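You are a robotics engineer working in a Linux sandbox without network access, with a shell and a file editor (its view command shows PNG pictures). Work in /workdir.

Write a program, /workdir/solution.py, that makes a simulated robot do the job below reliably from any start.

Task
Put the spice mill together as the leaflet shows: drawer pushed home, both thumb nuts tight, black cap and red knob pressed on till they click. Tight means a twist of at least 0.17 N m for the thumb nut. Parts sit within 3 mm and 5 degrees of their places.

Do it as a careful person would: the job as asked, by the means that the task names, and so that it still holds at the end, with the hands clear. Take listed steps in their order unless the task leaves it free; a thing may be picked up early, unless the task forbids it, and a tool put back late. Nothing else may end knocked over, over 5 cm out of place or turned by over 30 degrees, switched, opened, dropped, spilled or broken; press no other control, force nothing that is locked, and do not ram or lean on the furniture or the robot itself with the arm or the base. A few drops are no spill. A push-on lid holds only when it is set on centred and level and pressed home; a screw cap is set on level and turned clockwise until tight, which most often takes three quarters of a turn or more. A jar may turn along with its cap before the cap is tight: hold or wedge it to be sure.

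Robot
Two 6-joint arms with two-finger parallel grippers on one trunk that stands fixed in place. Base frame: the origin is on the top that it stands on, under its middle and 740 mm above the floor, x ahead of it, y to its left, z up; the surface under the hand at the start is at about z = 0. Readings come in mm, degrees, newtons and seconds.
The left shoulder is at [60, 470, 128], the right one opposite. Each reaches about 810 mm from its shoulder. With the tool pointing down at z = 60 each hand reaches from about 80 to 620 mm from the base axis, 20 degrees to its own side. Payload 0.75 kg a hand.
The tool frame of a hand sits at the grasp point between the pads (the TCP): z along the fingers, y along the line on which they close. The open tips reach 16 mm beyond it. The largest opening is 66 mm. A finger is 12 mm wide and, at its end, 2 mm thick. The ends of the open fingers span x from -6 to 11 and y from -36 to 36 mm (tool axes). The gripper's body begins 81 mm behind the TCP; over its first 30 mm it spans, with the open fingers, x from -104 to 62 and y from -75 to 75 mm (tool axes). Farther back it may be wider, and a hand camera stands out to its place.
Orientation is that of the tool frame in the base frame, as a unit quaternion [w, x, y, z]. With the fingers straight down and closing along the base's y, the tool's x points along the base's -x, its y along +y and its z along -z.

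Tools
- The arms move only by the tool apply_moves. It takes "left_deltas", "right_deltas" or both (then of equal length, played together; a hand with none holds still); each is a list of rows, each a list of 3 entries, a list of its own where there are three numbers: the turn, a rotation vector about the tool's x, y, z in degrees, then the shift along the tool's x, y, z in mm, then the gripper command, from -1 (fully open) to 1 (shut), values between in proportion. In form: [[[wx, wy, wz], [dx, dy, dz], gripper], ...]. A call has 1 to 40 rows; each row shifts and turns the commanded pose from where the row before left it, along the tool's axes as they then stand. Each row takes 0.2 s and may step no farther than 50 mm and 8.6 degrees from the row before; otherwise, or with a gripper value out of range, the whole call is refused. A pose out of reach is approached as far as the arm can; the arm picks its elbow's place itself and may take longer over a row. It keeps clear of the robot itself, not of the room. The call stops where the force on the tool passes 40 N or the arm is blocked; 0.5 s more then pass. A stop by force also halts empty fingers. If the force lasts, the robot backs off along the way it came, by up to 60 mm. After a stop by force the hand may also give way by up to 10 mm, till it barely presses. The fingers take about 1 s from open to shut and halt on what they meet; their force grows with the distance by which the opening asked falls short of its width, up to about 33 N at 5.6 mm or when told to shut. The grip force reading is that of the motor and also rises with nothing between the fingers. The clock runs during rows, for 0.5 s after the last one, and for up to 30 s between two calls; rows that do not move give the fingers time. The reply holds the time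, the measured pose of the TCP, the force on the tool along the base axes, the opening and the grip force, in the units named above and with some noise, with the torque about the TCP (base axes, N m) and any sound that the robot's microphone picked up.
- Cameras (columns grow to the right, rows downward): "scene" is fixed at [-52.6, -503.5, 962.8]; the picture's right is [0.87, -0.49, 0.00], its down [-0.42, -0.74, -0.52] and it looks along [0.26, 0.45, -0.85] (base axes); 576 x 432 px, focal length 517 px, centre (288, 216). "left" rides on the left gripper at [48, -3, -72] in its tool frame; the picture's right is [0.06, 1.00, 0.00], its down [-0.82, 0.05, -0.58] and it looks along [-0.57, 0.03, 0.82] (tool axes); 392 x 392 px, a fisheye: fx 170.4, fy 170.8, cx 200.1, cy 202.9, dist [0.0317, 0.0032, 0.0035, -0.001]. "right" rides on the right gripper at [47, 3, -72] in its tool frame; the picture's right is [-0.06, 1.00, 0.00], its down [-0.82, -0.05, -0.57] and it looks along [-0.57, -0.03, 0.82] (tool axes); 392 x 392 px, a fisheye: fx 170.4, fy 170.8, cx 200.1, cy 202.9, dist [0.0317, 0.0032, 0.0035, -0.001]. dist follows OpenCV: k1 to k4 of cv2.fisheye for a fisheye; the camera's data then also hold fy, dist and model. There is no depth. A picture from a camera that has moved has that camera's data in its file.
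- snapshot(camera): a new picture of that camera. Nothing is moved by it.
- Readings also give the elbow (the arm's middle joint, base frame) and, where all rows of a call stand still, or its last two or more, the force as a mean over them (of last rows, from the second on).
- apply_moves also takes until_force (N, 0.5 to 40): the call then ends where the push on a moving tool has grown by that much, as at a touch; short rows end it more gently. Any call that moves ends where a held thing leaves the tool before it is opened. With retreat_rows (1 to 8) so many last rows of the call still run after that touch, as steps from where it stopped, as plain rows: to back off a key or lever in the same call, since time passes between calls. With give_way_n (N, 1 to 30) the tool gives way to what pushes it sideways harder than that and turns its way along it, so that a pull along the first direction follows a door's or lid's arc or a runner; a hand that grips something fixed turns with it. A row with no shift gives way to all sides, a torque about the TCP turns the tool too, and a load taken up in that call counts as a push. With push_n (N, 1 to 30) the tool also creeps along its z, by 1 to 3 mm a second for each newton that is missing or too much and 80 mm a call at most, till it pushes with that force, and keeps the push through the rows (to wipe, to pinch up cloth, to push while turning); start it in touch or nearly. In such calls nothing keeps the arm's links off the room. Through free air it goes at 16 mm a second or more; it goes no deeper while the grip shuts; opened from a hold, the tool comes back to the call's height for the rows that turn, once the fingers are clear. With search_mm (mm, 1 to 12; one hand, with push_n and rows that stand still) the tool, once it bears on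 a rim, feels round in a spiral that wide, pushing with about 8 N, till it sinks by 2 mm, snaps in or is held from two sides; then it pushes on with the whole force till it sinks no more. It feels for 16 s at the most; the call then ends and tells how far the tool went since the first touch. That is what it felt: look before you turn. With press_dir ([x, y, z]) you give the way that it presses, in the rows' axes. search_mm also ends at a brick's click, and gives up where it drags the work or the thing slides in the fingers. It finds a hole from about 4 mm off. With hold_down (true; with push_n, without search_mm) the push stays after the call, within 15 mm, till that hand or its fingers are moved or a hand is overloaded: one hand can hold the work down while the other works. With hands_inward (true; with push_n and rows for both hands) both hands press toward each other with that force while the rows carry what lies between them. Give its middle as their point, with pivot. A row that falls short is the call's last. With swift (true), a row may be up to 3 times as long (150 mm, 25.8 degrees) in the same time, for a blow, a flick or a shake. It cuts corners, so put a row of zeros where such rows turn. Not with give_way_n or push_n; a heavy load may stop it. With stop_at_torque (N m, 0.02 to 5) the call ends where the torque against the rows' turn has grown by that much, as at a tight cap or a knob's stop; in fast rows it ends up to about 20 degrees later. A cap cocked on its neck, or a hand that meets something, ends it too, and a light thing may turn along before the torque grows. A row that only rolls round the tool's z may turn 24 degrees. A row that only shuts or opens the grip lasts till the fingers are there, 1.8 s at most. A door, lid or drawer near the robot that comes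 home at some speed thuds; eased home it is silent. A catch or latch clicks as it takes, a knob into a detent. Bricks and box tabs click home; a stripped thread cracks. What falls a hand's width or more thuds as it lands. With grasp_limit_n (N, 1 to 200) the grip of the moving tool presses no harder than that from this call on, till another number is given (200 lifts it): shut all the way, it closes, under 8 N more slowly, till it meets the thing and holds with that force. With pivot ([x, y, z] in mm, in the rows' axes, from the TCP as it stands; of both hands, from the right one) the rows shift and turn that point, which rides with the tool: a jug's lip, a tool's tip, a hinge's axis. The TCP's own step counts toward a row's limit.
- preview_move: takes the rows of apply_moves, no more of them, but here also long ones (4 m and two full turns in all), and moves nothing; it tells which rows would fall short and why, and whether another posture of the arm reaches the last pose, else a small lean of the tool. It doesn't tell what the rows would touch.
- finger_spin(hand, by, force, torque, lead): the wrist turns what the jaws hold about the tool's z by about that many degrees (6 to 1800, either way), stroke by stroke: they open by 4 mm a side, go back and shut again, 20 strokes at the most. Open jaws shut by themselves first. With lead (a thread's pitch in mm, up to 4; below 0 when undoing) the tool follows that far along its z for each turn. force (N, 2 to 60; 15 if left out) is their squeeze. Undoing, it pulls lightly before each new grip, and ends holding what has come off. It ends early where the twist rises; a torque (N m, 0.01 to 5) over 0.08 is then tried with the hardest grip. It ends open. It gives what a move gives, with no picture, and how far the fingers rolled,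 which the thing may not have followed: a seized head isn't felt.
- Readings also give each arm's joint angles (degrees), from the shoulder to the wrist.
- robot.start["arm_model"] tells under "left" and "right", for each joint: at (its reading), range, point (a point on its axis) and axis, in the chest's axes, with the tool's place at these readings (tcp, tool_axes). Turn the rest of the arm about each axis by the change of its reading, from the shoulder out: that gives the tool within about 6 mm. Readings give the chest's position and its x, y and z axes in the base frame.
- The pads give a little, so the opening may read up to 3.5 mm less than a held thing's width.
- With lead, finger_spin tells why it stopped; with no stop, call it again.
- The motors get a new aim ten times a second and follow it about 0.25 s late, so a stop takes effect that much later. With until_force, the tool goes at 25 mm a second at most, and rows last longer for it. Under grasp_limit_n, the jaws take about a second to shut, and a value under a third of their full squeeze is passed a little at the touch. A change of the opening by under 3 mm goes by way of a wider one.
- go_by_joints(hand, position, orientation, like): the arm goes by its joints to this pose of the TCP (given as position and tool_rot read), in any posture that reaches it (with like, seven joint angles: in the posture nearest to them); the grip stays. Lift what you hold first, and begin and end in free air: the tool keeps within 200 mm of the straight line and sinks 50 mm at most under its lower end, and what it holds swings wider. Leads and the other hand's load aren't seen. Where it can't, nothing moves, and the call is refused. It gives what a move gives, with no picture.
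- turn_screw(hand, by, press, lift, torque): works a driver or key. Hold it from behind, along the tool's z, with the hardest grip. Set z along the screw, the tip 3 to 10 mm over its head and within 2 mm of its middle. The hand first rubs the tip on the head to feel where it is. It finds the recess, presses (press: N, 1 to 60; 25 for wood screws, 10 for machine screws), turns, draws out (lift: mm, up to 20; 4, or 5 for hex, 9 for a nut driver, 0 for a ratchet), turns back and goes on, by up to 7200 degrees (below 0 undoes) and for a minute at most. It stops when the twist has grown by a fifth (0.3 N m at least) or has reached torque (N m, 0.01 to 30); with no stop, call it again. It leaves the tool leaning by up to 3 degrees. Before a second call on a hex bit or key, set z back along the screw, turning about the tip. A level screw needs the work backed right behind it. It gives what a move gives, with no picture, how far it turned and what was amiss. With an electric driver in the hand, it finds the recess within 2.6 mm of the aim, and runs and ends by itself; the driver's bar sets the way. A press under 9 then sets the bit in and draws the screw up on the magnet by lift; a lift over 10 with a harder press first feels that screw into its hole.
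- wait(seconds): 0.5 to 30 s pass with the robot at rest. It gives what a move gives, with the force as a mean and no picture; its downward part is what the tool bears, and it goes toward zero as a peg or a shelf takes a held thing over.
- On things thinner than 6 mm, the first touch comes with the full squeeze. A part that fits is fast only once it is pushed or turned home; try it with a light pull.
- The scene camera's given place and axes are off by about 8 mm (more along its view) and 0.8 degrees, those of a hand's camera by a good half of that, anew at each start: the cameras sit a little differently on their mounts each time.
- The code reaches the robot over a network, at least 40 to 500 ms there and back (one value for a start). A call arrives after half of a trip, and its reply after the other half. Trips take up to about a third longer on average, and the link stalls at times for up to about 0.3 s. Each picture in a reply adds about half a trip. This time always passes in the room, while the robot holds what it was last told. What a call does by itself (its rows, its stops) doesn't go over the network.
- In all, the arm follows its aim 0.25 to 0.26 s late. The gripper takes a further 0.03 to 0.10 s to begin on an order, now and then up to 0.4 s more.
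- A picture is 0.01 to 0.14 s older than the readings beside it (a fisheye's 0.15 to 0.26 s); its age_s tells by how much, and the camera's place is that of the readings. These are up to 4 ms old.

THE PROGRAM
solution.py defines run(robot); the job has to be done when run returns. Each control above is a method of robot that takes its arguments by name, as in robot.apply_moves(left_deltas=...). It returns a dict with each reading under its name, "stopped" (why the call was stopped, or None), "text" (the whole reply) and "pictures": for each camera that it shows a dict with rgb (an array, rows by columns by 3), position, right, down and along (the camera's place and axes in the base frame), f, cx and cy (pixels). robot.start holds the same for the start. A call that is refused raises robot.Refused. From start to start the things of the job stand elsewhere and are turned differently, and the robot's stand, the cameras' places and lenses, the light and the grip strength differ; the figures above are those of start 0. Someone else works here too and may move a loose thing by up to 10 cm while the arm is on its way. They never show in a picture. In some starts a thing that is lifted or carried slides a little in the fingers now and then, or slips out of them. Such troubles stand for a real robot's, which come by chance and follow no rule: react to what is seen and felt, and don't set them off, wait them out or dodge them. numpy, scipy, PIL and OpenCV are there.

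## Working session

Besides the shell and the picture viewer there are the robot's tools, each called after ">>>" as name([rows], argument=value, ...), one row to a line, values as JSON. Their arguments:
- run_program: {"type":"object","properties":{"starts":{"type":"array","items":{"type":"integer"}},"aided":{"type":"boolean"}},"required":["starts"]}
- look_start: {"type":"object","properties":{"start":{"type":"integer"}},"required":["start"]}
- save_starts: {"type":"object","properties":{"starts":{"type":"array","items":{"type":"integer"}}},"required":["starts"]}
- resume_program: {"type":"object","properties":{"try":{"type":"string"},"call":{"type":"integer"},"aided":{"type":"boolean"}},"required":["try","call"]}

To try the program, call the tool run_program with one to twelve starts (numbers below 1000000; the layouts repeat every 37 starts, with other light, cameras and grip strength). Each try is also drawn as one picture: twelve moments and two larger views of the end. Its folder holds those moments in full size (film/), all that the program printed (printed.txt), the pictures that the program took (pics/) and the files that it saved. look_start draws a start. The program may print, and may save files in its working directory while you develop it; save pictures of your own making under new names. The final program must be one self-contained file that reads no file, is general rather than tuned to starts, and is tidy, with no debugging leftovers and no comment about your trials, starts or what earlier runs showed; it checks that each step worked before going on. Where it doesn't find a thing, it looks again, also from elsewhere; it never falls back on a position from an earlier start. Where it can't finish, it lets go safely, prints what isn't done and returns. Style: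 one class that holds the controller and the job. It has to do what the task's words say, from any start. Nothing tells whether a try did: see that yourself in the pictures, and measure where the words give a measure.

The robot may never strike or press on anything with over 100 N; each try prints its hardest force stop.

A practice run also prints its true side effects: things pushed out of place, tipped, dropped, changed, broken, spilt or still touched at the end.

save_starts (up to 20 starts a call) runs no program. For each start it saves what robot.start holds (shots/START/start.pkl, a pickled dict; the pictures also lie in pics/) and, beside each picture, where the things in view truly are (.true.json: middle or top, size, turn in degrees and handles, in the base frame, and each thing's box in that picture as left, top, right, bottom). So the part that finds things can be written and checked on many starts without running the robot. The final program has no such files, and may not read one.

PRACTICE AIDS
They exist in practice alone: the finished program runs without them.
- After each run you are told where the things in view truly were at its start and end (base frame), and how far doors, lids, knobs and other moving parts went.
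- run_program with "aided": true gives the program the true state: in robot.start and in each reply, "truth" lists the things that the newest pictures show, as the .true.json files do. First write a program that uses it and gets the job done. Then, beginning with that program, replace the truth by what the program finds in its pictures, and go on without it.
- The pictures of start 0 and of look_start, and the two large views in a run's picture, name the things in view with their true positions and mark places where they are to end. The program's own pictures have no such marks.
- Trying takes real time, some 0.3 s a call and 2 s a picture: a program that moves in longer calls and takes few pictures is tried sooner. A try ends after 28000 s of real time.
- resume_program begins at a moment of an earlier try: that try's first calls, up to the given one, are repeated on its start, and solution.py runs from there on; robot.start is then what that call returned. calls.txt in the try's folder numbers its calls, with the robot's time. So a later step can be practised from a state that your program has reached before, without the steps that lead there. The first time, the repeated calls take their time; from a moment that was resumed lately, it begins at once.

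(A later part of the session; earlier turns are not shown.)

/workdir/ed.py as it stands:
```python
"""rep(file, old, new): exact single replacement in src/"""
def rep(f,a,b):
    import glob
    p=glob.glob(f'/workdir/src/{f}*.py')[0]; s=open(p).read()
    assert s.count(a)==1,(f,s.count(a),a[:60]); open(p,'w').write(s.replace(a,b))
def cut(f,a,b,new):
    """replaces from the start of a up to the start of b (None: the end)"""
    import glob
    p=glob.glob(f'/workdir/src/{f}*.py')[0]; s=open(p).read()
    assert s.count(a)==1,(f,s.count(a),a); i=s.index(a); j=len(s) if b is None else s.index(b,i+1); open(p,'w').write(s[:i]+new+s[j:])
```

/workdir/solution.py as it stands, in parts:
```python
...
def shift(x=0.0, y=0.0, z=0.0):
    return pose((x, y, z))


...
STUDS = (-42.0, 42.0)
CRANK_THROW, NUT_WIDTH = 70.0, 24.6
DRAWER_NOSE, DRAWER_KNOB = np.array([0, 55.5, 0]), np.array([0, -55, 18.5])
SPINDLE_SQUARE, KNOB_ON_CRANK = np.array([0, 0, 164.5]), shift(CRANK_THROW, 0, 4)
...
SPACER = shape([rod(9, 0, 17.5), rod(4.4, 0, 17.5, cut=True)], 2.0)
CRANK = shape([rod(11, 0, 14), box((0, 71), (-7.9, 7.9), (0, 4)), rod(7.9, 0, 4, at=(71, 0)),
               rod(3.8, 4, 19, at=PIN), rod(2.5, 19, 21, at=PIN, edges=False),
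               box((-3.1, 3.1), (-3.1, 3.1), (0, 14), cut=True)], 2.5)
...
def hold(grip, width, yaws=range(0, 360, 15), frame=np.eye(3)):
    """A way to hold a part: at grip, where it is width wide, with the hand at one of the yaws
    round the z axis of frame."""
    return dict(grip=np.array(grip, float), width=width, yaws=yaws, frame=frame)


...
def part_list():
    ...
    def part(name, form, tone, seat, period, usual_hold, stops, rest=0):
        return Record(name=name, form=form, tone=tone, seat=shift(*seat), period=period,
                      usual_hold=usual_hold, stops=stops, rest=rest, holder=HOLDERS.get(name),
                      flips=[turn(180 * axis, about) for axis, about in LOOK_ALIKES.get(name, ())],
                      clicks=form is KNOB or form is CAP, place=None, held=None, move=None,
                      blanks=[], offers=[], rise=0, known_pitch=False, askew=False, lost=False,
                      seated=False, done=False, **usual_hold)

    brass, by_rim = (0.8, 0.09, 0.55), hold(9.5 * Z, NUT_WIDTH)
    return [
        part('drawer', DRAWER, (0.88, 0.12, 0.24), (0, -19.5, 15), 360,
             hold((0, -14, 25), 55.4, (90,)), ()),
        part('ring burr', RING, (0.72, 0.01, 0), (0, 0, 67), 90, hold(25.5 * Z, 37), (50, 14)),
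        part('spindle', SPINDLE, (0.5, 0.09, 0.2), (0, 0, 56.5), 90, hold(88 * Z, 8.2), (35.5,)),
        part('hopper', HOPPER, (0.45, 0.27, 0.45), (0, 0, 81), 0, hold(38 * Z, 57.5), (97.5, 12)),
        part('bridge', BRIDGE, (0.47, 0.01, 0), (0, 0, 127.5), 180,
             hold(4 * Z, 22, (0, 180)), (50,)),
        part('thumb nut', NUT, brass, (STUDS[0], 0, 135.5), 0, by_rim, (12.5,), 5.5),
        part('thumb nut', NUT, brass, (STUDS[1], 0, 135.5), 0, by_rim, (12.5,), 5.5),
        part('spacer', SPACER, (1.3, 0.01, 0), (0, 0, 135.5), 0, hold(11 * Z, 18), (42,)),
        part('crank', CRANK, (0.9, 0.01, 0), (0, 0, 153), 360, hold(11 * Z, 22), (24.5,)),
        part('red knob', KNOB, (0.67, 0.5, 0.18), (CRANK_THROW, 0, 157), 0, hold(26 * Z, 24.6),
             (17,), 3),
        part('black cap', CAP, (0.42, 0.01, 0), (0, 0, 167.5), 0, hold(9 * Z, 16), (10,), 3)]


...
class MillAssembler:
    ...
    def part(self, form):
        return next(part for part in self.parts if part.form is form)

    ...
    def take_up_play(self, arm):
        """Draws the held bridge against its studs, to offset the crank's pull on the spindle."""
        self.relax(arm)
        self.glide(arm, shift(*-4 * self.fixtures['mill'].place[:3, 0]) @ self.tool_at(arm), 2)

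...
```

>>> run_program(starts=[57,58,59,60,61], aided=true)

```text
start 57: the program ran to its end; ended at 432 s after 275 calls; force stops 0; side effects: none; picture: runs/053_start57/film.png
truly, at the start (base frame, mm): spice mill body middle [392.0, 140.0, 74.0], turned -101.0 degrees; mill drawer middle [200.0, 6.0, 18.0], turned -118.0 degrees; ring burr middle [212.0, 504.0, 17.0], turned 59.0 degrees; burr spindle middle [415.0, 300.0, 67.0], turned -90.0 degrees; copper hopper middle [395.0, 531.0, 23.0], turned 92.0 degrees; mill bridge middle [355.0, 413.0, 29.0], turned -90.0 degrees; spacer collar middle [338.0, -87.0, 9.0], turned 158.0 degrees; mill crank middle [409.0, -322.0, 11.0], turned 34.0 degrees; thumb nut middle [206.0, -118.0, 7.0], turned 147.0 degrees; thumb nut middle [453.0, -236.0, 7.0], turned -163.0 degrees; spindle cap middle [394.0, -8.0, 8.0], turned 63.0 degrees; crank knob middle [389.0, -423.0, 18.0], turned -122.0 degrees; mill works board middle [340.0, 370.0, 12.0], turned -90.0 degrees; mill crank board middle [298.0, -233.0, 5.0], turned -87.0 degrees; spice mill leaflet middle [619.0, 123.0, 133.0], turned -90.0 degrees
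truly, at the end (base frame, mm): spice mill body middle [392.0, 140.0, 74.0], turned -101.0 degrees; mill drawer middle [200.0, 6.0, 18.0], turned -118.0 degrees; ring burr middle [419.0, 134.0, 80.0], turned 169.0 degrees; burr spindle middle [419.0, 134.0, 117.0], turned -100.0 degrees; copper hopper middle [418.0, 135.0, 104.0], turned -98.0 degrees; mill bridge middle [418.0, 134.0, 132.0], turned -101.0 degrees; spacer collar middle [338.0, -87.0, 9.0], turned 158.0 degrees; mill crank middle [409.0, -322.0, 11.0], turned 34.0 degrees; thumb nut middle [206.0, -118.0, 7.0], turned 147.0 degrees; thumb nut middle [453.0, -236.0, 7.0], turned -163.0 degrees; spindle cap middle [394.0, -8.0, 8.0], turned 63.0 degrees; crank knob middle [389.0, -423.0, 18.0], turned -122.0 degrees; spice mill leaflet middle [619.0, 123.0, 133.0], turned -90.0 degrees; mill works board middle [340.0, 370.0, 12.0], turned -90.0 degrees; mill crank board middle [298.0, -233.0, 5.0], turned -87.0 degrees

start 58: the program ran to its end; ended at 394 s after 253 calls; force stops 0; side effects: none; picture: runs/053_start58/film.png
truly, at the start (base frame, mm): spice mill body middle [264.0, -76.0, 74.0], turned -101.0 degrees; mill drawer middle [303.0, 122.0, 29.0], turned 42.0 degrees; ring burr middle [501.0, 300.0, 13.0], turned 101.0 degrees; burr spindle middle [415.0, 200.0, 67.0], turned -90.0 degrees; copper hopper middle [198.0, 354.0, 23.0], turned 76.0 degrees; mill bridge middle [355.0, 313.0, 29.0], turned -90.0 degrees; spacer collar middle [228.0, -278.0, 9.0], turned 134.0 degrees; mill crank middle [311.0, -418.0, 16.0], turned -128.0 degrees; thumb nut middle [477.0, -105.0, 7.0], turned -178.0 degrees; thumb nut middle [455.0, -263.0, 7.0], turned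 -138.0 degrees; spindle cap middle [383.0, -427.0, 8.0], turned -38.0 degrees; crank knob middle [219.0, -374.0, 18.0], turned 153.0 degrees; mill crank board middle [355.0, -288.0, 5.0], turned -94.0 degrees; mill works board middle [340.0, 270.0, 12.0], turned -90.0 degrees; spice mill leaflet middle [615.0, -18.0, 133.0], turned -90.0 degrees
truly, at the end (base frame, mm): spice mill body middle [264.0, -76.0, 74.0], turned -101.0 degrees; mill drawer middle [303.0, 122.0, 29.0], turned 42.0 degrees; ring burr middle [291.0, -82.0, 80.0], turned 79.0 degrees; burr spindle middle [291.0, -81.0, 117.0], turned 173.0 degrees; copper hopper middle [292.0, -82.0, 104.0], turned -173.0 degrees; mill bridge middle [291.0, -81.0, 132.0], turned 79.0 degrees; spacer collar middle [228.0, -278.0, 9.0], turned 134.0 degrees; mill crank middle [311.0, -418.0, 16.0], turned -128.0 degrees; thumb nut middle [477.0, -105.0, 7.0], turned -178.0 degrees; thumb nut middle [455.0, -263.0, 7.0], turned -138.0 degrees; spindle cap middle [383.0, -427.0, 8.0], turned -38.0 degrees; crank knob middle [219.0, -374.0, 18.0], turned 153.0 degrees; mill crank board middle [355.0, -288.0, 5.0], turned -94.0 degrees; spice mill leaflet middle [615.0, -18.0, 133.0], turned -90.0 degrees; mill works board middle [340.0, 270.0, 12.0], turned -90.0 degrees
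truly, parts that move: brown carton back top flap turns from 90 (shut) to 0 (open) degrees: 0 at the start, 0 to 0 on the way, 0 at the end

start 59: the program ran to its end; ended at 409 s after 289 calls; force stops 0; side effects: none; picture: runs/053_start59/film.png
truly, at the start (base frame, mm): spice mill body middle [294.0, 51.0, 74.0], turned -73.0 degrees; mill drawer middle [267.0, 353.0, 35.0], turned 15.0 degrees; ring burr middle [456.0, 172.0, 13.0], turned 18.0 degrees; burr spindle middle [415.0, 250.0, 67.0], turned -90.0 degrees; copper hopper middle [491.0, 406.0, 23.0], turned -58.0 degrees; mill bridge middle [355.0, 363.0, 29.0], turned -90.0 degrees; spacer collar middle [281.0, -149.0, 9.0], turned 108.0 degrees; mill crank middle [343.0, -407.0, 11.0], turned -180.0 degrees; thumb nut middle [226.0, -338.0, 7.0], turned -167.0 degrees; thumb nut middle [307.0, -109.0, 7.0], turned 104.0 degrees; spindle cap middle [465.0, -291.0, 8.0], turned -10.0 degrees; crank knob middle [83.0, -180.0, 18.0], turned 126.0 degrees; mill works board middle [340.0, 320.0, 12.0], turned -90.0 degrees; mill crank board middle [341.0, -261.0, 5.0], turned -92.0 degrees; spice mill leaflet middle [611.0, 6.0, 133.0], turned -91.0 degrees
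truly, at the end (base frame, mm): spice mill body middle [294.0, 51.0, 74.0], turned -73.0 degrees; mill drawer middle [267.0, 353.0, 35.0], turned 15.0 degrees; ring burr middle [321.0, 58.0, 80.0], turned 17.0 degrees; burr spindle middle [320.0, 59.0, 117.0], turned -97.0 degrees; copper hopper middle [321.0, 59.0, 104.0], turned 31.0 degrees; mill bridge middle [321.0, 59.0, 132.0], turned -73.0 degrees; spacer collar middle [281.0, -149.0, 9.0], turned 108.0 degrees; mill crank middle [343.0, -407.0, 11.0], turned -180.0 degrees; thumb nut middle [226.0, -338.0, 7.0], turned -167.0 degrees; thumb nut middle [307.0, -109.0, 7.0], turned 104.0 degrees; spindle cap middle [465.0, -291.0, 8.0], turned -10.0 degrees; crank knob middle [83.0, -180.0, 18.0], turned 126.0 degrees; spice mill leaflet middle [611.0, 6.0, 133.0], turned -91.0 degrees; mill works board middle [340.0, 320.0, 12.0], turned -90.0 degrees; mill crank board middle [341.0, -261.0, 5.0], turned -92.0 degrees

start 60: the program ran to its end; ended at 359 s after 244 calls; force stops 0; side effects: none; picture: runs/053_start60/film.png
truly, at the start (base frame, mm): spice mill body middle [364.0, 22.0, 74.0], turned -108.0 degrees; mill drawer middle [203.0, 227.0, 30.0], turned 130.0 degrees; ring burr middle [321.0, 206.0, 30.0], turned -100.0 degrees; burr spindle middle [415.0, 200.0, 67.0], turned -90.0 degrees; copper hopper middle [262.0, 427.0, 23.0], turned -57.0 degrees; mill bridge middle [355.0, 313.0, 29.0], turned -90.0 degrees; spacer collar middle [463.0, -405.0, 8.0], turned -86.0 degrees; mill crank middle [223.0, -84.0, 11.0], turned 90.0 degrees; thumb nut middle [375.0, -134.0, 7.0], turned 104.0 degrees; thumb nut middle [220.0, -276.0, 7.0], turned 83.0 degrees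; spindle cap middle [323.0, -422.0, 18.0], turned 179.0 degrees; crank knob middle [204.0, -393.0, 18.0], turned -47.0 degrees; mill crank board middle [356.0, -355.0, 5.0], turned -87.0 degrees; spice mill leaflet middle [591.0, -4.0, 133.0], turned -88.0 degrees; mill works board middle [340.0, 270.0, 12.0], turned -90.0 degrees
truly, at the end (base frame, mm): spice mill body middle [364.0, 22.0, 74.0], turned -108.0 degrees; mill drawer middle [203.0, 227.0, 30.0], turned 130.0 degrees; ring burr middle [391.0, 13.0, 80.0], turned 72.0 degrees; burr spindle middle [391.0, 14.0, 117.0], turned -119.0 degrees; copper hopper middle [391.0, 13.0, 104.0], turned 57.0 degrees; mill bridge middle [390.0, 15.0, 132.0], turned 72.0 degrees; spacer collar middle [463.0, -405.0, 8.0], turned -86.0 degrees; mill crank middle [223.0, -84.0, 11.0], turned 90.0 degrees; thumb nut middle [375.0, -134.0, 7.0], turned 104.0 degrees; thumb nut middle [220.0, -276.0, 7.0], turned 83.0 degrees; spindle cap middle [323.0, -422.0, 18.0], turned 179.0 degrees; crank knob middle [204.0, -393.0, 18.0], turned -47.0 degrees; spice mill leaflet middle [591.0, -4.0, 133.0], turned -88.0 degrees; mill works board middle [340.0, 270.0, 12.0], turned -90.0 degrees; mill crank board middle [356.0, -355.0, 5.0], turned -87.0 degrees

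start 61: the program ran to its end; ended at 476 s after 250 calls; force stops 0; side effects: none; picture: runs/053_start61/film.png
truly, at the start (base frame, mm): spice mill body middle [356.0, 46.0, 74.0], turned 156.0 degrees; mill drawer middle [223.0, 268.0, 28.0], turned -30.0 degrees; ring burr middle [188.0, 432.0, 13.0], turned 167.0 degrees; burr spindle middle [442.0, 247.0, 67.0], turned -87.0 degrees; copper hopper middle [350.0, 476.0, 23.0], turned 91.0 degrees; mill bridge middle [375.0, 356.0, 29.0], turned -87.0 degrees; spacer collar middle [452.0, -222.0, 9.0], turned 119.0 degrees; mill crank middle [226.0, -321.0, 11.0], turned -114.0 degrees; thumb nut middle [209.0, -224.0, 7.0], turned 22.0 degrees; thumb nut middle [309.0, -386.0, 7.0], turned 99.0 degrees; spindle cap middle [179.0, 37.0, 8.0], turned 52.0 degrees; crank knob middle [475.0, -374.0, 18.0], turned -93.0 degrees; mill crank board middle [340.0, -260.0, 5.0], turned -90.0 degrees; spice mill leaflet middle [607.0, -80.0, 133.0], turned -87.0 degrees; mill works board middle [363.0, 313.0, 12.0], turned -87.0 degrees
truly, at the end (base frame, mm): spice mill body middle [356.0, 47.0, 74.0], turned 155.0 degrees; mill drawer middle [223.0, 268.0, 28.0], turned -30.0 degrees; ring burr middle [345.0, 22.0, 80.0], turned -25.0 degrees; burr spindle middle [345.0, 22.0, 117.0], turned -88.0 degrees; copper hopper middle [345.0, 21.0, 104.0], turned -84.0 degrees; mill bridge middle [345.0, 22.0, 132.0], turned 155.0 degrees; spacer collar middle [452.0, -222.0, 9.0], turned 119.0 degrees; mill crank middle [226.0, -321.0, 11.0], turned -114.0 degrees; thumb nut middle [209.0, -224.0, 7.0], turned 22.0 degrees; thumb nut middle [309.0, -386.0, 7.0], turned 99.0 degrees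; spindle cap middle [179.0, 37.0, 8.0], turned 52.0 degrees; crank knob middle [475.0, -374.0, 18.0], turned -93.0 degrees; spice mill leaflet middle [607.0, -80.0, 133.0], turned -87.0 degrees; mill crank board middle [340.0, -260.0, 5.0], turned -90.0 degrees; mill works board middle [363.0, 313.0, 12.0], turned -87.0 degrees
```

```bash
cd /workdir && for s in 57 58 59 60 61; do echo "-- $s"; grep -E "PLAY|TROUBLE" runs/053_start$s/notes.txt | cut -c1-190; done
```

```text
-- 57
PLAY down body [392.0, 140.0] -101.0 bridge [1.7 0.3] 132.0 1 ring [0.7 0.1] spindle [0.7 0.1] hand [  0.9  -0.5 141.2] F [ 7. 10.  2.]
PLAY +4   body [392.0, 140.0] -101.0 bridge [-0.2 -0. ] 132.0 1 ring [0.7 0.1] spindle [-0.2 -0. ] hand [  2.5   0.2 141.3] F [-10. -13.   1.]
PLAY -4   body [392.0, 140.0] -101.0 bridge [ 0.9 -0.8] 132.0 1 ring [0.7 0.1] spindle [0.7 0.1] hand [  0.6   0.5 141.8] F [ 8.  8. -4.]
PLAY free body [392.0, 140.0] -101.0 bridge [ 0.9 -0.8] 132.0 0 ring [0.7 0.1] spindle [0.7 0.1] hand [  0.6   1.1 168.8] F [ 4.  6. -4.]
-- 58
PLAY down body [264.0, -76.0] -101.0 bridge [-0.2 -0. ] 132.0 0 ring [0.7 0.1] spindle [-0.2 -0. ] hand [ -7.6  -0.1 137.9] F [ 2.  2. -0.]
PLAY +4   body [264.0, -76.0] -101.0 bridge [1.7 0.3] 132.0 0 ring [0.7 0.1] spindle [0.7 0.1] hand [ -5.6   0.1 137.8] F [-14. -11.  -1.]
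PLAY -4   body [264.0, -76.0] -101.0 bridge [-0.2 -0. ] 132.0 0 ring [0.7 0.1] spindle [-0.2 -0. ] hand [ -7.6  -0.3 137.9] F [15. 11. -2.]
PLAY free body [264.0, -76.0] -101.0 bridge [-0.2 -0. ] 132.0 0 ring [0.7 0.1] spindle [-0.2 -0. ] hand [ -6.8   0.  171.5] F [ 2.  1. -5.]
-- 59
PLAY down body [294.0, 51.0] -73.0 bridge [1.2 0.4] 132.0 0 ring [1.2 0.4] spindle [-0.  -0.3] hand [  5.6   0.5 140.4] F [-3. -1. -3.]
PLAY +4   body [294.0, 51.0] -73.0 bridge [1.2 0.4] 132.0 0 ring [1.2 0.4] spindle [1.2 0.4] hand [  6.    0.3 140.4] F [-20.  -5.  -1.]
PLAY -4   body [294.0, 51.0] -73.0 bridge [-1. -0.] 132.0 0 ring [1.2 0.4] spindle [-0.  -0.3] hand [  4.2  -0.1 140.7] F [18.  4.  1.]
PLAY free body [294.0, 51.0] -73.0 bridge [0.2 0.7] 132.0 0 ring [1.2 0.4] spindle [-0.  -0.3] hand [  3.1   0.1 172.4] F [ 0.  0. -5.]
-- 60
PLAY down body [364.0, 22.0] -108.0 bridge [0.5 0. ] 132.0 1 ring [0.2 1. ] spindle [0.5 0. ] hand [ -5.   -0.8 141.1] F [ -7. -13.  -2.]
PLAY +4   body [364.0, 22.0] -108.0 bridge [0.2 1. ] 132.0 1 ring [0.2 1. ] spindle [0.5 0. ] hand [ -4.8  -0.3 141. ] F [-11. -14.  -4.]
PLAY -4   body [364.0, 22.0] -108.0 bridge [-1.4 -0.6] 132.0 1 ring [0.2 1. ] spindle [-0.4 -0.3] hand [ -6.8  -1.1 141.2] F [13. 18.  1.]
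PLAY free body [364.0, 22.0] -108.0 bridge [-1.4 -0.6] 132.0 0 ring [0.2 1. ] spindle [-0.7  0.7] hand [ -6.8  -2.  170.7] F [ -7. -12.  -5.]
-- 61
PLAY down body [356.0, 47.0] 155.0 bridge [-0.1  1.1] 132.0 2 ring [-0.6 -0.2] spindle [-0.6 -0.2] hand [ -3.4  -0.3 140.7] F [-1.  0. -1.]
PLAY +4   body [356.0, 47.0] 155.0 bridge [ 0.7 -0.7] 132.0 2 ring [-0.6 -0.2] spindle [0.3 0.2] hand [ -2.3  -1.4 141.4] F [-17.  12.   0.]
PLAY -4   body [356.0, 47.0] 155.0 bridge [-0.6 -0.2] 132.0 2 ring [-0.6 -0.2] spindle [-0.6 -0.2] hand [ -4.   -0.8 140.9] F [13. -8. -3.]
PLAY free body [356.0, 47.0] 155.0 bridge [-0.6 -0.2] 132.0 0 ring [-0.6 -0.2] spindle [-0.6 -0.2] hand [ -3.2  -0.8 172.8] F [-1.  1. -5.]
```

```bash
cd /workdir && cat > /tmp/e.py <<'EOF'
from ed import *
rep('p_job','''shift(*-4 * self.fixtures''','''shift(*-6 * self.fixtures''')
rep('f_parts','''CRANK_THROW, NUT_WIDTH = 70.0, 24.6
''','''CRANK_THROW, NUT_WIDTH, BRIDGE_PLAY = 70.0, 24.6, 1.0
''')
rep('f_parts','''        part('spacer', SPACER, (1.3, 0.01, 0), (0, 0, 135.5), 0, hold(11 * Z, 18), (42,)),
        part('crank', CRANK, (0.9, 0.01, 0), (0, 0, 153), 360, hold(11 * Z, 22), (24.5,)),
''','''        part('spacer', SPACER, (1.3, 0.01, 0), (axis, 0, 135.5), 0, hold(11 * Z, 18), (42,)),
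        part('crank', CRANK, (0.9, 0.01, 0), (axis, 0, 153), 360, hold(11 * Z, 22), (24.5,)),
''')
rep('f_parts','''(0.42, 0.01, 0), (0, 0, 167.5), 0,''','''(0.42, 0.01, 0), (axis, 0, 167.5), 0,''')
rep('f_parts','''    brass, by_rim = (0.8, 0.09, 0.55), hold(9.5 * Z, NUT_WIDTH)
''','''    brass, by_rim, axis = (0.8, 0.09, 0.55), hold(9.5 * Z, NUT_WIDTH), -BRIDGE_PLAY
''')
EOF
PYTHONPATH=. python3 /tmp/e.py; python3 final.py && cp solution.py final_054.py && diff final_051.py final_054.py
```

```text
once: ['__init__']
2485 lines
526c526
< CRANK_THROW, NUT_WIDTH = 70.0, 24.6
---
> CRANK_THROW, NUT_WIDTH, BRIDGE_PLAY = 70.0, 24.6, 1.0
619c619
<     brass, by_rim = (0.8, 0.09, 0.55), hold(9.5 * Z, NUT_WIDTH)
---
>     brass, by_rim, axis = (0.8, 0.09, 0.55), hold(9.5 * Z, NUT_WIDTH), -BRIDGE_PLAY
630,631c630,631
<         part('spacer', SPACER, (1.3, 0.01, 0), (0, 0, 135.5), 0, hold(11 * Z, 18), (42,)),
<         part('crank', CRANK, (0.9, 0.01, 0), (0, 0, 153), 360, hold(11 * Z, 22), (24.5,)),
---
>         part('spacer', SPACER, (1.3, 0.01, 0), (axis, 0, 135.5), 0, hold(11 * Z, 18), (42,)),
>         part('crank', CRANK, (0.9, 0.01, 0), (axis, 0, 153), 360, hold(11 * Z, 22), (24.5,)),
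634c634
<         part('black cap', CAP, (0.42, 0.01, 0), (0, 0, 167.5), 0, hold(9 * Z, 16), (10,), 3)]
---
>         part('black cap', CAP, (0.42, 0.01, 0), (axis, 0, 167.5), 0, hold(9 * Z, 16), (10,), 3)]
2261a2262,2266
>     def take_up_play(self, arm):
>         """Draws the held bridge against its studs, to offset the crank's pull on the spindle."""
>         self.relax(arm)
>         self.glide(arm, shift(*-6 * self.fixtures['mill'].place[:3, 0]) @ self.tool_at(arm), 2)
> 
2277a2283,2284
>             elif part.form is BRIDGE:
>                 self.take_up_play(arm)
```

>>> run_program(starts=[219,220,221,222,223,224])

```text
start 219: the program ran to its end; ended at 3950 s after 2285 calls; force stops 0; side effects: none; picture: runs/054_start219/film.png
truly, at the start (base frame, mm): spice mill body middle [321.0, 54.0, 74.0], turned -105.0 degrees; mill drawer middle [225.0, 282.0, 35.0], turned -152.0 degrees; ring burr middle [195.0, 425.0, 17.0], turned -126.0 degrees; burr spindle middle [407.0, 246.0, 67.0], turned -89.0 degrees; copper hopper middle [501.0, 378.0, 23.0], turned 156.0 degrees; mill bridge middle [345.0, 358.0, 29.0], turned -89.0 degrees; spacer collar middle [476.0, -323.0, 9.0], turned 73.0 degrees; mill crank middle [201.0, -187.0, 11.0], turned 10.0 degrees; thumb nut middle [208.0, -250.0, 7.0], turned -36.0 degrees; thumb nut middle [485.0, -231.0, 7.0], turned 67.0 degrees; spindle cap middle [447.0, -393.0, 8.0], turned 127.0 degrees; crank knob middle [308.0, -262.0, 28.0], turned 54.0 degrees; mill crank board middle [340.0, -260.0, 5.0], turned -90.0 degrees; spice mill leaflet middle [608.0, 99.0, 133.0], turned -90.0 degrees; mill works board middle [331.0, 315.0, 12.0], turned -89.0 degrees
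truly, at the end (base frame, mm): spice mill body middle [321.0, 54.0, 74.0], turned -105.0 degrees; mill drawer middle [230.0, -52.0, 18.0], turned -119.0 degrees; ring burr middle [195.0, 425.0, 17.0], turned -126.0 degrees; burr spindle middle [407.0, 246.0, 67.0], turned -89.0 degrees; copper hopper middle [517.0, 428.0, 23.0], turned 157.0 degrees; mill bridge middle [345.0, 358.0, 29.0], turned -89.0 degrees; spacer collar middle [476.0, -323.0, 9.0], turned 73.0 degrees; mill crank middle [201.0, -187.0, 11.0], turned 10.0 degrees; thumb nut middle [208.0, -250.0, 7.0], turned -36.0 degrees; thumb nut middle [485.0, -231.0, 7.0], turned 67.0 degrees; spindle cap middle [447.0, -393.0, 8.0], turned 127.0 degrees; crank knob middle [308.0, -262.0, 28.0], turned 54.0 degrees; shipping label middle [245.0, 620.0, 75.0], turned -90.0 degrees; label feeder middle [271.0, 620.0, 38.0], turned -90.0 degrees; mill works board middle [331.0, 315.0, 12.0], turned -89.0 degrees; mill crank board middle [340.0, -260.0, 5.0], turned -90.0 degrees
Stopped, because the drawer does not come to lie well.
Not done: drawer, ring burr, spindle, hopper, bridge, thumb nut, thumb nut, spacer, crank, red knob, black cap.

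start 220: the program ran to its end; ended at 1419 s after 736 calls; force stops 0; side effects: none; picture: runs/054_start220/film.png
truly, at the start (base frame, mm): spice mill body middle [277.0, 57.0, 74.0], turned -160.0 degrees; mill drawer middle [192.0, 275.0, 31.0], turned -125.0 degrees; ring burr middle [493.0, 390.0, 13.0], turned 180.0 degrees; burr spindle middle [398.0, 297.0, 67.0], turned -95.0 degrees; copper hopper middle [388.0, 519.0, 23.0], turned 47.0 degrees; mill bridge middle [348.0, 414.0, 29.0], turned -95.0 degrees; spacer collar middle [487.0, -174.0, 9.0], turned 152.0 degrees; mill crank middle [211.0, -229.0, 11.0], turned 36.0 degrees; thumb nut middle [467.0, 58.0, 7.0], turned -28.0 degrees; thumb nut middle [442.0, -331.0, 7.0], turned 177.0 degrees; spindle cap middle [444.0, -164.0, 8.0], turned 115.0 degrees; crank knob middle [212.0, -85.0, 18.0], turned 52.0 degrees; mill crank board middle [332.0, -210.0, 5.0], turned -91.0 degrees; spice mill leaflet middle [606.0, 79.0, 133.0], turned -92.0 degrees; mill works board middle [329.0, 372.0, 12.0], turned -95.0 degrees
truly, at the end (base frame, mm): spice mill body middle [277.0, 57.0, 74.0], turned -160.0 degrees; mill drawer middle [281.0, 46.0, 33.0], turned -159.0 degrees; ring burr middle [286.0, 31.0, 80.0], turned -160.0 degrees; burr spindle middle [286.0, 32.0, 117.0], turned 110.0 degrees; copper hopper middle [287.0, 31.0, 104.0], turned 100.0 degrees; mill bridge middle [287.0, 32.0, 131.0], turned -160.0 degrees; spacer collar middle [287.0, 32.0, 144.0], turned -145.0 degrees; mill crank middle [254.0, 20.0, 162.0], turned -159.0 degrees; thumb nut middle [326.0, 46.0, 142.0], turned -59.0 degrees; thumb nut middle [247.0, 16.0, 142.0], turned 165.0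 degrees; spindle cap middle [286.0, 33.0, 176.0], turned 66.0 degrees; crank knob middle [220.0, 7.0, 172.0], turned -132.0 degrees; shipping label middle [245.0, 670.0, 75.0], turned -90.0 degrees; mill works board middle [329.0, 372.0, 12.0], turned -95.0 degrees; label feeder middle [271.0, 670.0, 38.0], turned -90.0 degrees; mill crank board middle [332.0, -210.0, 5.0], turned -91.0 degrees
The spice mill is put together.

start 221: the program ran to its end; ended at 1202 s after 738 calls; force stops 0; side effects: none; picture: runs/054_start221/film.png
truly, at the start (base frame, mm): spice mill body middle [261.0, 32.0, 74.0], turned 150.0 degrees; mill drawer middle [274.0, 356.0, 35.0], turned -12.0 degrees; ring burr middle [182.0, 419.0, 13.0], turned 4.0 degrees; burr spindle middle [415.0, 213.0, 67.0], turned -91.0 degrees; copper hopper middle [489.0, 360.0, 23.0], turned 154.0 degrees; mill bridge middle [357.0, 327.0, 29.0], turned -91.0 degrees; spacer collar middle [160.0, -264.0, 9.0], turned -87.0 degrees; mill crank middle [440.0, -109.0, 11.0], turned 131.0 degrees; thumb nut middle [184.0, -171.0, 7.0], turned 24.0 degrees; thumb nut middle [429.0, -196.0, 12.0], turned -153.0 degrees; spindle cap middle [484.0, -291.0, 8.0], turned -125.0 degrees; crank knob middle [247.0, -394.0, 18.0], turned -143.0 degrees; mill crank board middle [341.0, -244.0, 5.0], turned -90.0 degrees; mill works board middle [341.0, 284.0, 12.0], turned -91.0 degrees; spice mill leaflet middle [606.0, -8.0, 133.0], turned -93.0 degrees
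truly, at the end (base frame, mm): spice mill body middle [263.0, 30.0, 74.0], turned 149.0 degrees; mill drawer middle [258.0, 21.0, 33.0], turned 148.0 degrees; ring burr middle [249.0, 7.0, 80.0], turned 149.0 degrees; burr spindle middle [249.0, 7.0, 117.0], turned -30.0 degrees; copper hopper middle [249.0, 7.0, 104.0], turned -43.0 degrees; mill bridge middle [250.0, 7.0, 131.0], turned 149.0 degrees; spacer collar middle [250.0, 7.0, 144.0], turned 176.0 degrees; mill crank middle [220.0, 26.0, 162.0], turned 150.0 degrees; thumb nut middle [213.0, 29.0, 142.0], turned -65.0 degrees; thumb nut middle [285.0, -15.0, 142.0], turned -175.0 degrees; spindle cap middle [250.0, 8.0, 176.0], turned -160.0 degrees; crank knob middle [188.0, 44.0, 172.0], turned 28.0 degrees; mill works board middle [341.0, 284.0, 12.0], turned -91.0 degrees; mill crank board middle [341.0, -244.0, 5.0], turned -90.0 degrees
truly, parts that move: brown carton right top flap turns from 90 (shut) to 0 (open) degrees: -0 at the start, -0 to -0 on the way, -0 at the end
The spice mill is put together.

start 222: the program ran to its end; ended at 1072 s after 711 calls; force stops 0; side effects: none; picture: runs/054_start222/film.png
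truly, at the start (base frame, mm): spice mill body middle [285.0, 80.0, 74.0], turned -90.0 degrees; mill drawer middle [398.0, 452.0, 35.0], turned -89.0 degrees; ring burr middle [203.0, 471.0, 30.0], turned 139.0 degrees; burr spindle middle [365.0, 300.0, 67.0], turned -90.0 degrees; copper hopper middle [393.0, 205.0, 23.0], turned -131.0 degrees; mill bridge middle [305.0, 413.0, 29.0], turned -90.0 degrees; spacer collar middle [334.0, -34.0, 9.0], turned -78.0 degrees; mill crank middle [187.0, -205.0, 21.0], turned 46.0 degrees; thumb nut middle [148.0, 27.0, 7.0], turned -177.0 degrees; thumb nut middle [210.0, -335.0, 7.0], turned -109.0 degrees; spindle cap middle [381.0, -36.0, 8.0], turned -38.0 degrees; crank knob middle [415.0, -173.0, 18.0], turned -148.0 degrees; spice mill leaflet middle [557.0, 169.0, 133.0], turned -91.0 degrees; mill works board middle [290.0, 370.0, 12.0], turned -90.0 degrees; mill crank board middle [266.0, -180.0, 5.0], turned -98.0 degrees
truly, at the end (base frame, mm): spice mill body middle [285.0, 80.0, 74.0], turned -90.0 degrees; mill drawer middle [296.0, 79.0, 33.0], turned -90.0 degrees; ring burr middle [312.0, 80.0, 80.0], turned 90.0 degrees; burr spindle middle [312.0, 81.0, 117.0], turned 90.0 degrees; copper hopper middle [312.0, 80.0, 104.0], turned -146.0 degrees; mill bridge middle [312.0, 81.0, 131.0], turned -91.0 degrees; spacer collar middle [311.0, 81.0, 145.0], turned -149.0 degrees; mill crank middle [311.0, 46.0, 161.0], turned -90.0 degrees; thumb nut middle [312.0, 122.0, 142.0], turned -52.0 degrees; thumb nut middle [312.0, 38.0, 142.0], turned 151.0 degrees; spindle cap middle [311.0, 81.0, 176.0], turned -33.0 degrees; crank knob middle [311.0, 10.0, 172.0], turned 105.0 degrees; mill works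 board middle [290.0, 370.0, 12.0], turned -90.0 degrees; label feeder middle [221.0, 670.0, 38.0], turned -90.0 degrees; mill crank board middle [266.0, -180.0, 5.0], turned -98.0 degrees
The spice mill is put together.

start 223: the program ran to its end; ended at 1150 s after 743 calls; force stops 0; side effects: none; picture: runs/054_start223/film.png
truly, at the start (base frame, mm): spice mill body middle [286.0, 80.0, 74.0], turned 94.0 degrees; mill drawer middle [138.0, 248.0, 26.0], turned -143.0 degrees; ring burr middle [297.0, 216.0, 13.0], turned -125.0 degrees; burr spindle middle [365.0, 300.0, 67.0], turned -90.0 degrees; copper hopper middle [404.0, 440.0, 40.0], turned -131.0 degrees; mill bridge middle [305.0, 413.0, 29.0], turned -90.0 degrees; spacer collar middle [324.0, -323.0, 19.0], turned 37.0 degrees; mill crank middle [407.0, -194.0, 11.0], turned 81.0 degrees; thumb nut middle [246.0, -276.0, 17.0], turned -117.0 degrees; thumb nut middle [431.0, -288.0, 7.0], turned -7.0 degrees; spindle cap middle [163.0, -231.0, 8.0], turned 120.0 degrees; crank knob middle [169.0, -151.0, 18.0], turned -22.0 degrees; mill crank board middle [292.0, -225.0, 5.0], turned -90.0 degrees; spice mill leaflet middle [541.0, 92.0, 133.0], turned -85.0 degrees; mill works board middle [290.0, 370.0, 12.0], turned -90.0 degrees
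truly, at the end (base frame, mm): spice mill body middle [286.0, 80.0, 74.0], turned 94.0 degrees; mill drawer middle [275.0, 80.0, 33.0], turned 94.0 degrees; ring burr middle [259.0, 78.0, 80.0], turned -176.0 degrees; burr spindle middle [259.0, 79.0, 117.0], turned -175.0 degrees; copper hopper middle [258.0, 79.0, 104.0], turned 112.0 degrees; mill bridge middle [259.0, 79.0, 131.0], turned -85.0 degrees; spacer collar middle [259.0, 80.0, 144.0], turned 5.0 degrees; mill crank middle [256.0, 115.0, 161.0], turned 95.0 degrees; thumb nut middle [256.0, 120.0, 142.0], turned 126.0 degrees; thumb nut middle [262.0, 36.0, 142.0], turned 128.0 degrees; spindle cap middle [258.0, 81.0, 176.0], turned -133.0 degrees; crank knob middle [253.0, 151.0, 172.0], turned 158.0 degrees; mill works board middle [290.0, 370.0, 12.0], turned -90.0 degrees; label feeder middle [221.0, 670.0, 38.0], turned -90.0 degrees; mill crank board middle [292.0, -225.0, 5.0], turned -90.0 degrees
The spice mill is put together.

start 224: the program ran to its end; ended at 1178 s after 788 calls; force stops 0; side effects: none; picture: runs/054_start224/film.png
truly, at the start (base frame, mm): spice mill body middle [359.0, 20.0, 74.0], turned 43.0 degrees; mill drawer middle [228.0, 264.0, 34.0], turned 69.0 degrees; ring burr middle [244.0, 436.0, 21.0], turned -156.0 degrees; burr spindle middle [421.0, 241.0, 67.0], turned -100.0 degrees; copper hopper middle [469.0, 318.0, 40.0], turned 115.0 degrees; mill bridge middle [381.0, 363.0, 29.0], turned -100.0 degrees; spacer collar middle [278.0, -388.0, 19.0], turned -121.0 degrees; mill crank middle [303.0, -125.0, 11.0], turned -178.0 degrees; thumb nut middle [445.0, -383.0, 7.0], turned 17.0 degrees; thumb nut middle [450.0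, -332.0, 7.0], turned 102.0 degrees; spindle cap middle [172.0, -158.0, 8.0], turned -88.0 degrees; crank knob middle [142.0, -225.0, 11.0], turned -140.0 degrees; mill crank board middle [299.0, -292.0, 5.0], turned -103.0 degrees; spice mill leaflet middle [609.0, 7.0, 133.0], turned -89.0 degrees; mill works board middle [359.0, 323.0, 12.0], turned -100.0 degrees
truly, at the end (base frame, mm): spice mill body middle [359.0, 22.0, 74.0], turned 45.0 degrees; mill drawer middle [351.0, 31.0, 33.0], turned 44.0 degrees; ring burr middle [340.0, 42.0, 80.0], turned 45.0 degrees; burr spindle middle [339.0, 42.0, 117.0], turned -135.0 degrees; copper hopper middle [339.0, 42.0, 104.0], turned -157.0 degrees; mill bridge middle [339.0, 42.0, 131.0], turned -135.0 degrees; spacer collar middle [339.0, 42.0, 145.0], turned 36.0 degrees; mill crank middle [364.0, 66.0, 161.0], turned 44.0 degrees; thumb nut middle [310.0, 12.0, 142.0], turned -151.0 degrees; thumb nut middle [369.0, 71.0, 142.0], turned 57.0 degrees; spindle cap middle [339.0, 42.0, 176.0], turned -17.0 degrees; crank knob middle [390.0, 92.0, 172.0], turned -36.0 degrees; shipping label middle [245.0, 620.0, 75.0], turned -90.0 degrees; label feeder middle [271.0, 620.0, 38.0], turned -90.0 degrees; mill works board middle [359.0, 323.0, 12.0], turned -100.0 degrees; mill crank board middle [299.0, -292.0, 5.0], turned -103.0 degrees
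The spice mill is put together.
```

```bash
cd /workdir; ls runs | tail -8; wc -l src/*.py solution.py; cat runs/054_start219/printed.txt | tail -20; ls runs/054_start219/pics | wc -l
```

```text
053_start60
053_start61
054_start219
054_start220
054_start221
054_start222
054_start223
054_start224
   100 src/a_geom.py
   132 src/b_shape.py
    39 src/c_arm.py
   173 src/d_vis.py
    76 src/e_hand.py
   130 src/f_parts.py
   332 src/g_move.py
   208 src/h_survey.py
   281 src/i_find.py
   204 src/j_plan.py
   243 src/k_pick.py
   122 src/l_fit.py
   156 src/m_screw.py
    73 src/n_drawer.py
   238 src/p_job.py
    38 src/x1.py
    35 src/x10.py
    18 src/x11.py
    16 src/x12.py
    41 src/x2.py
    65 src/x3.py
    33 src/x4.py
    14 src/x5.py
    15 src/x6.py
    16 src/x7.py
     5 src/x8.py
     5 src/x9.py
    57 src/x_base.py
    99 src/x_log.py
  2484 solution.py
  5448 total
Stopped, because the drawer does not come to lie well.
Not done: drawer, ring burr, spindle, hopper, bridge, thumb nut, thumb nut, spacer, crank, red knob, black cap.
1184
```

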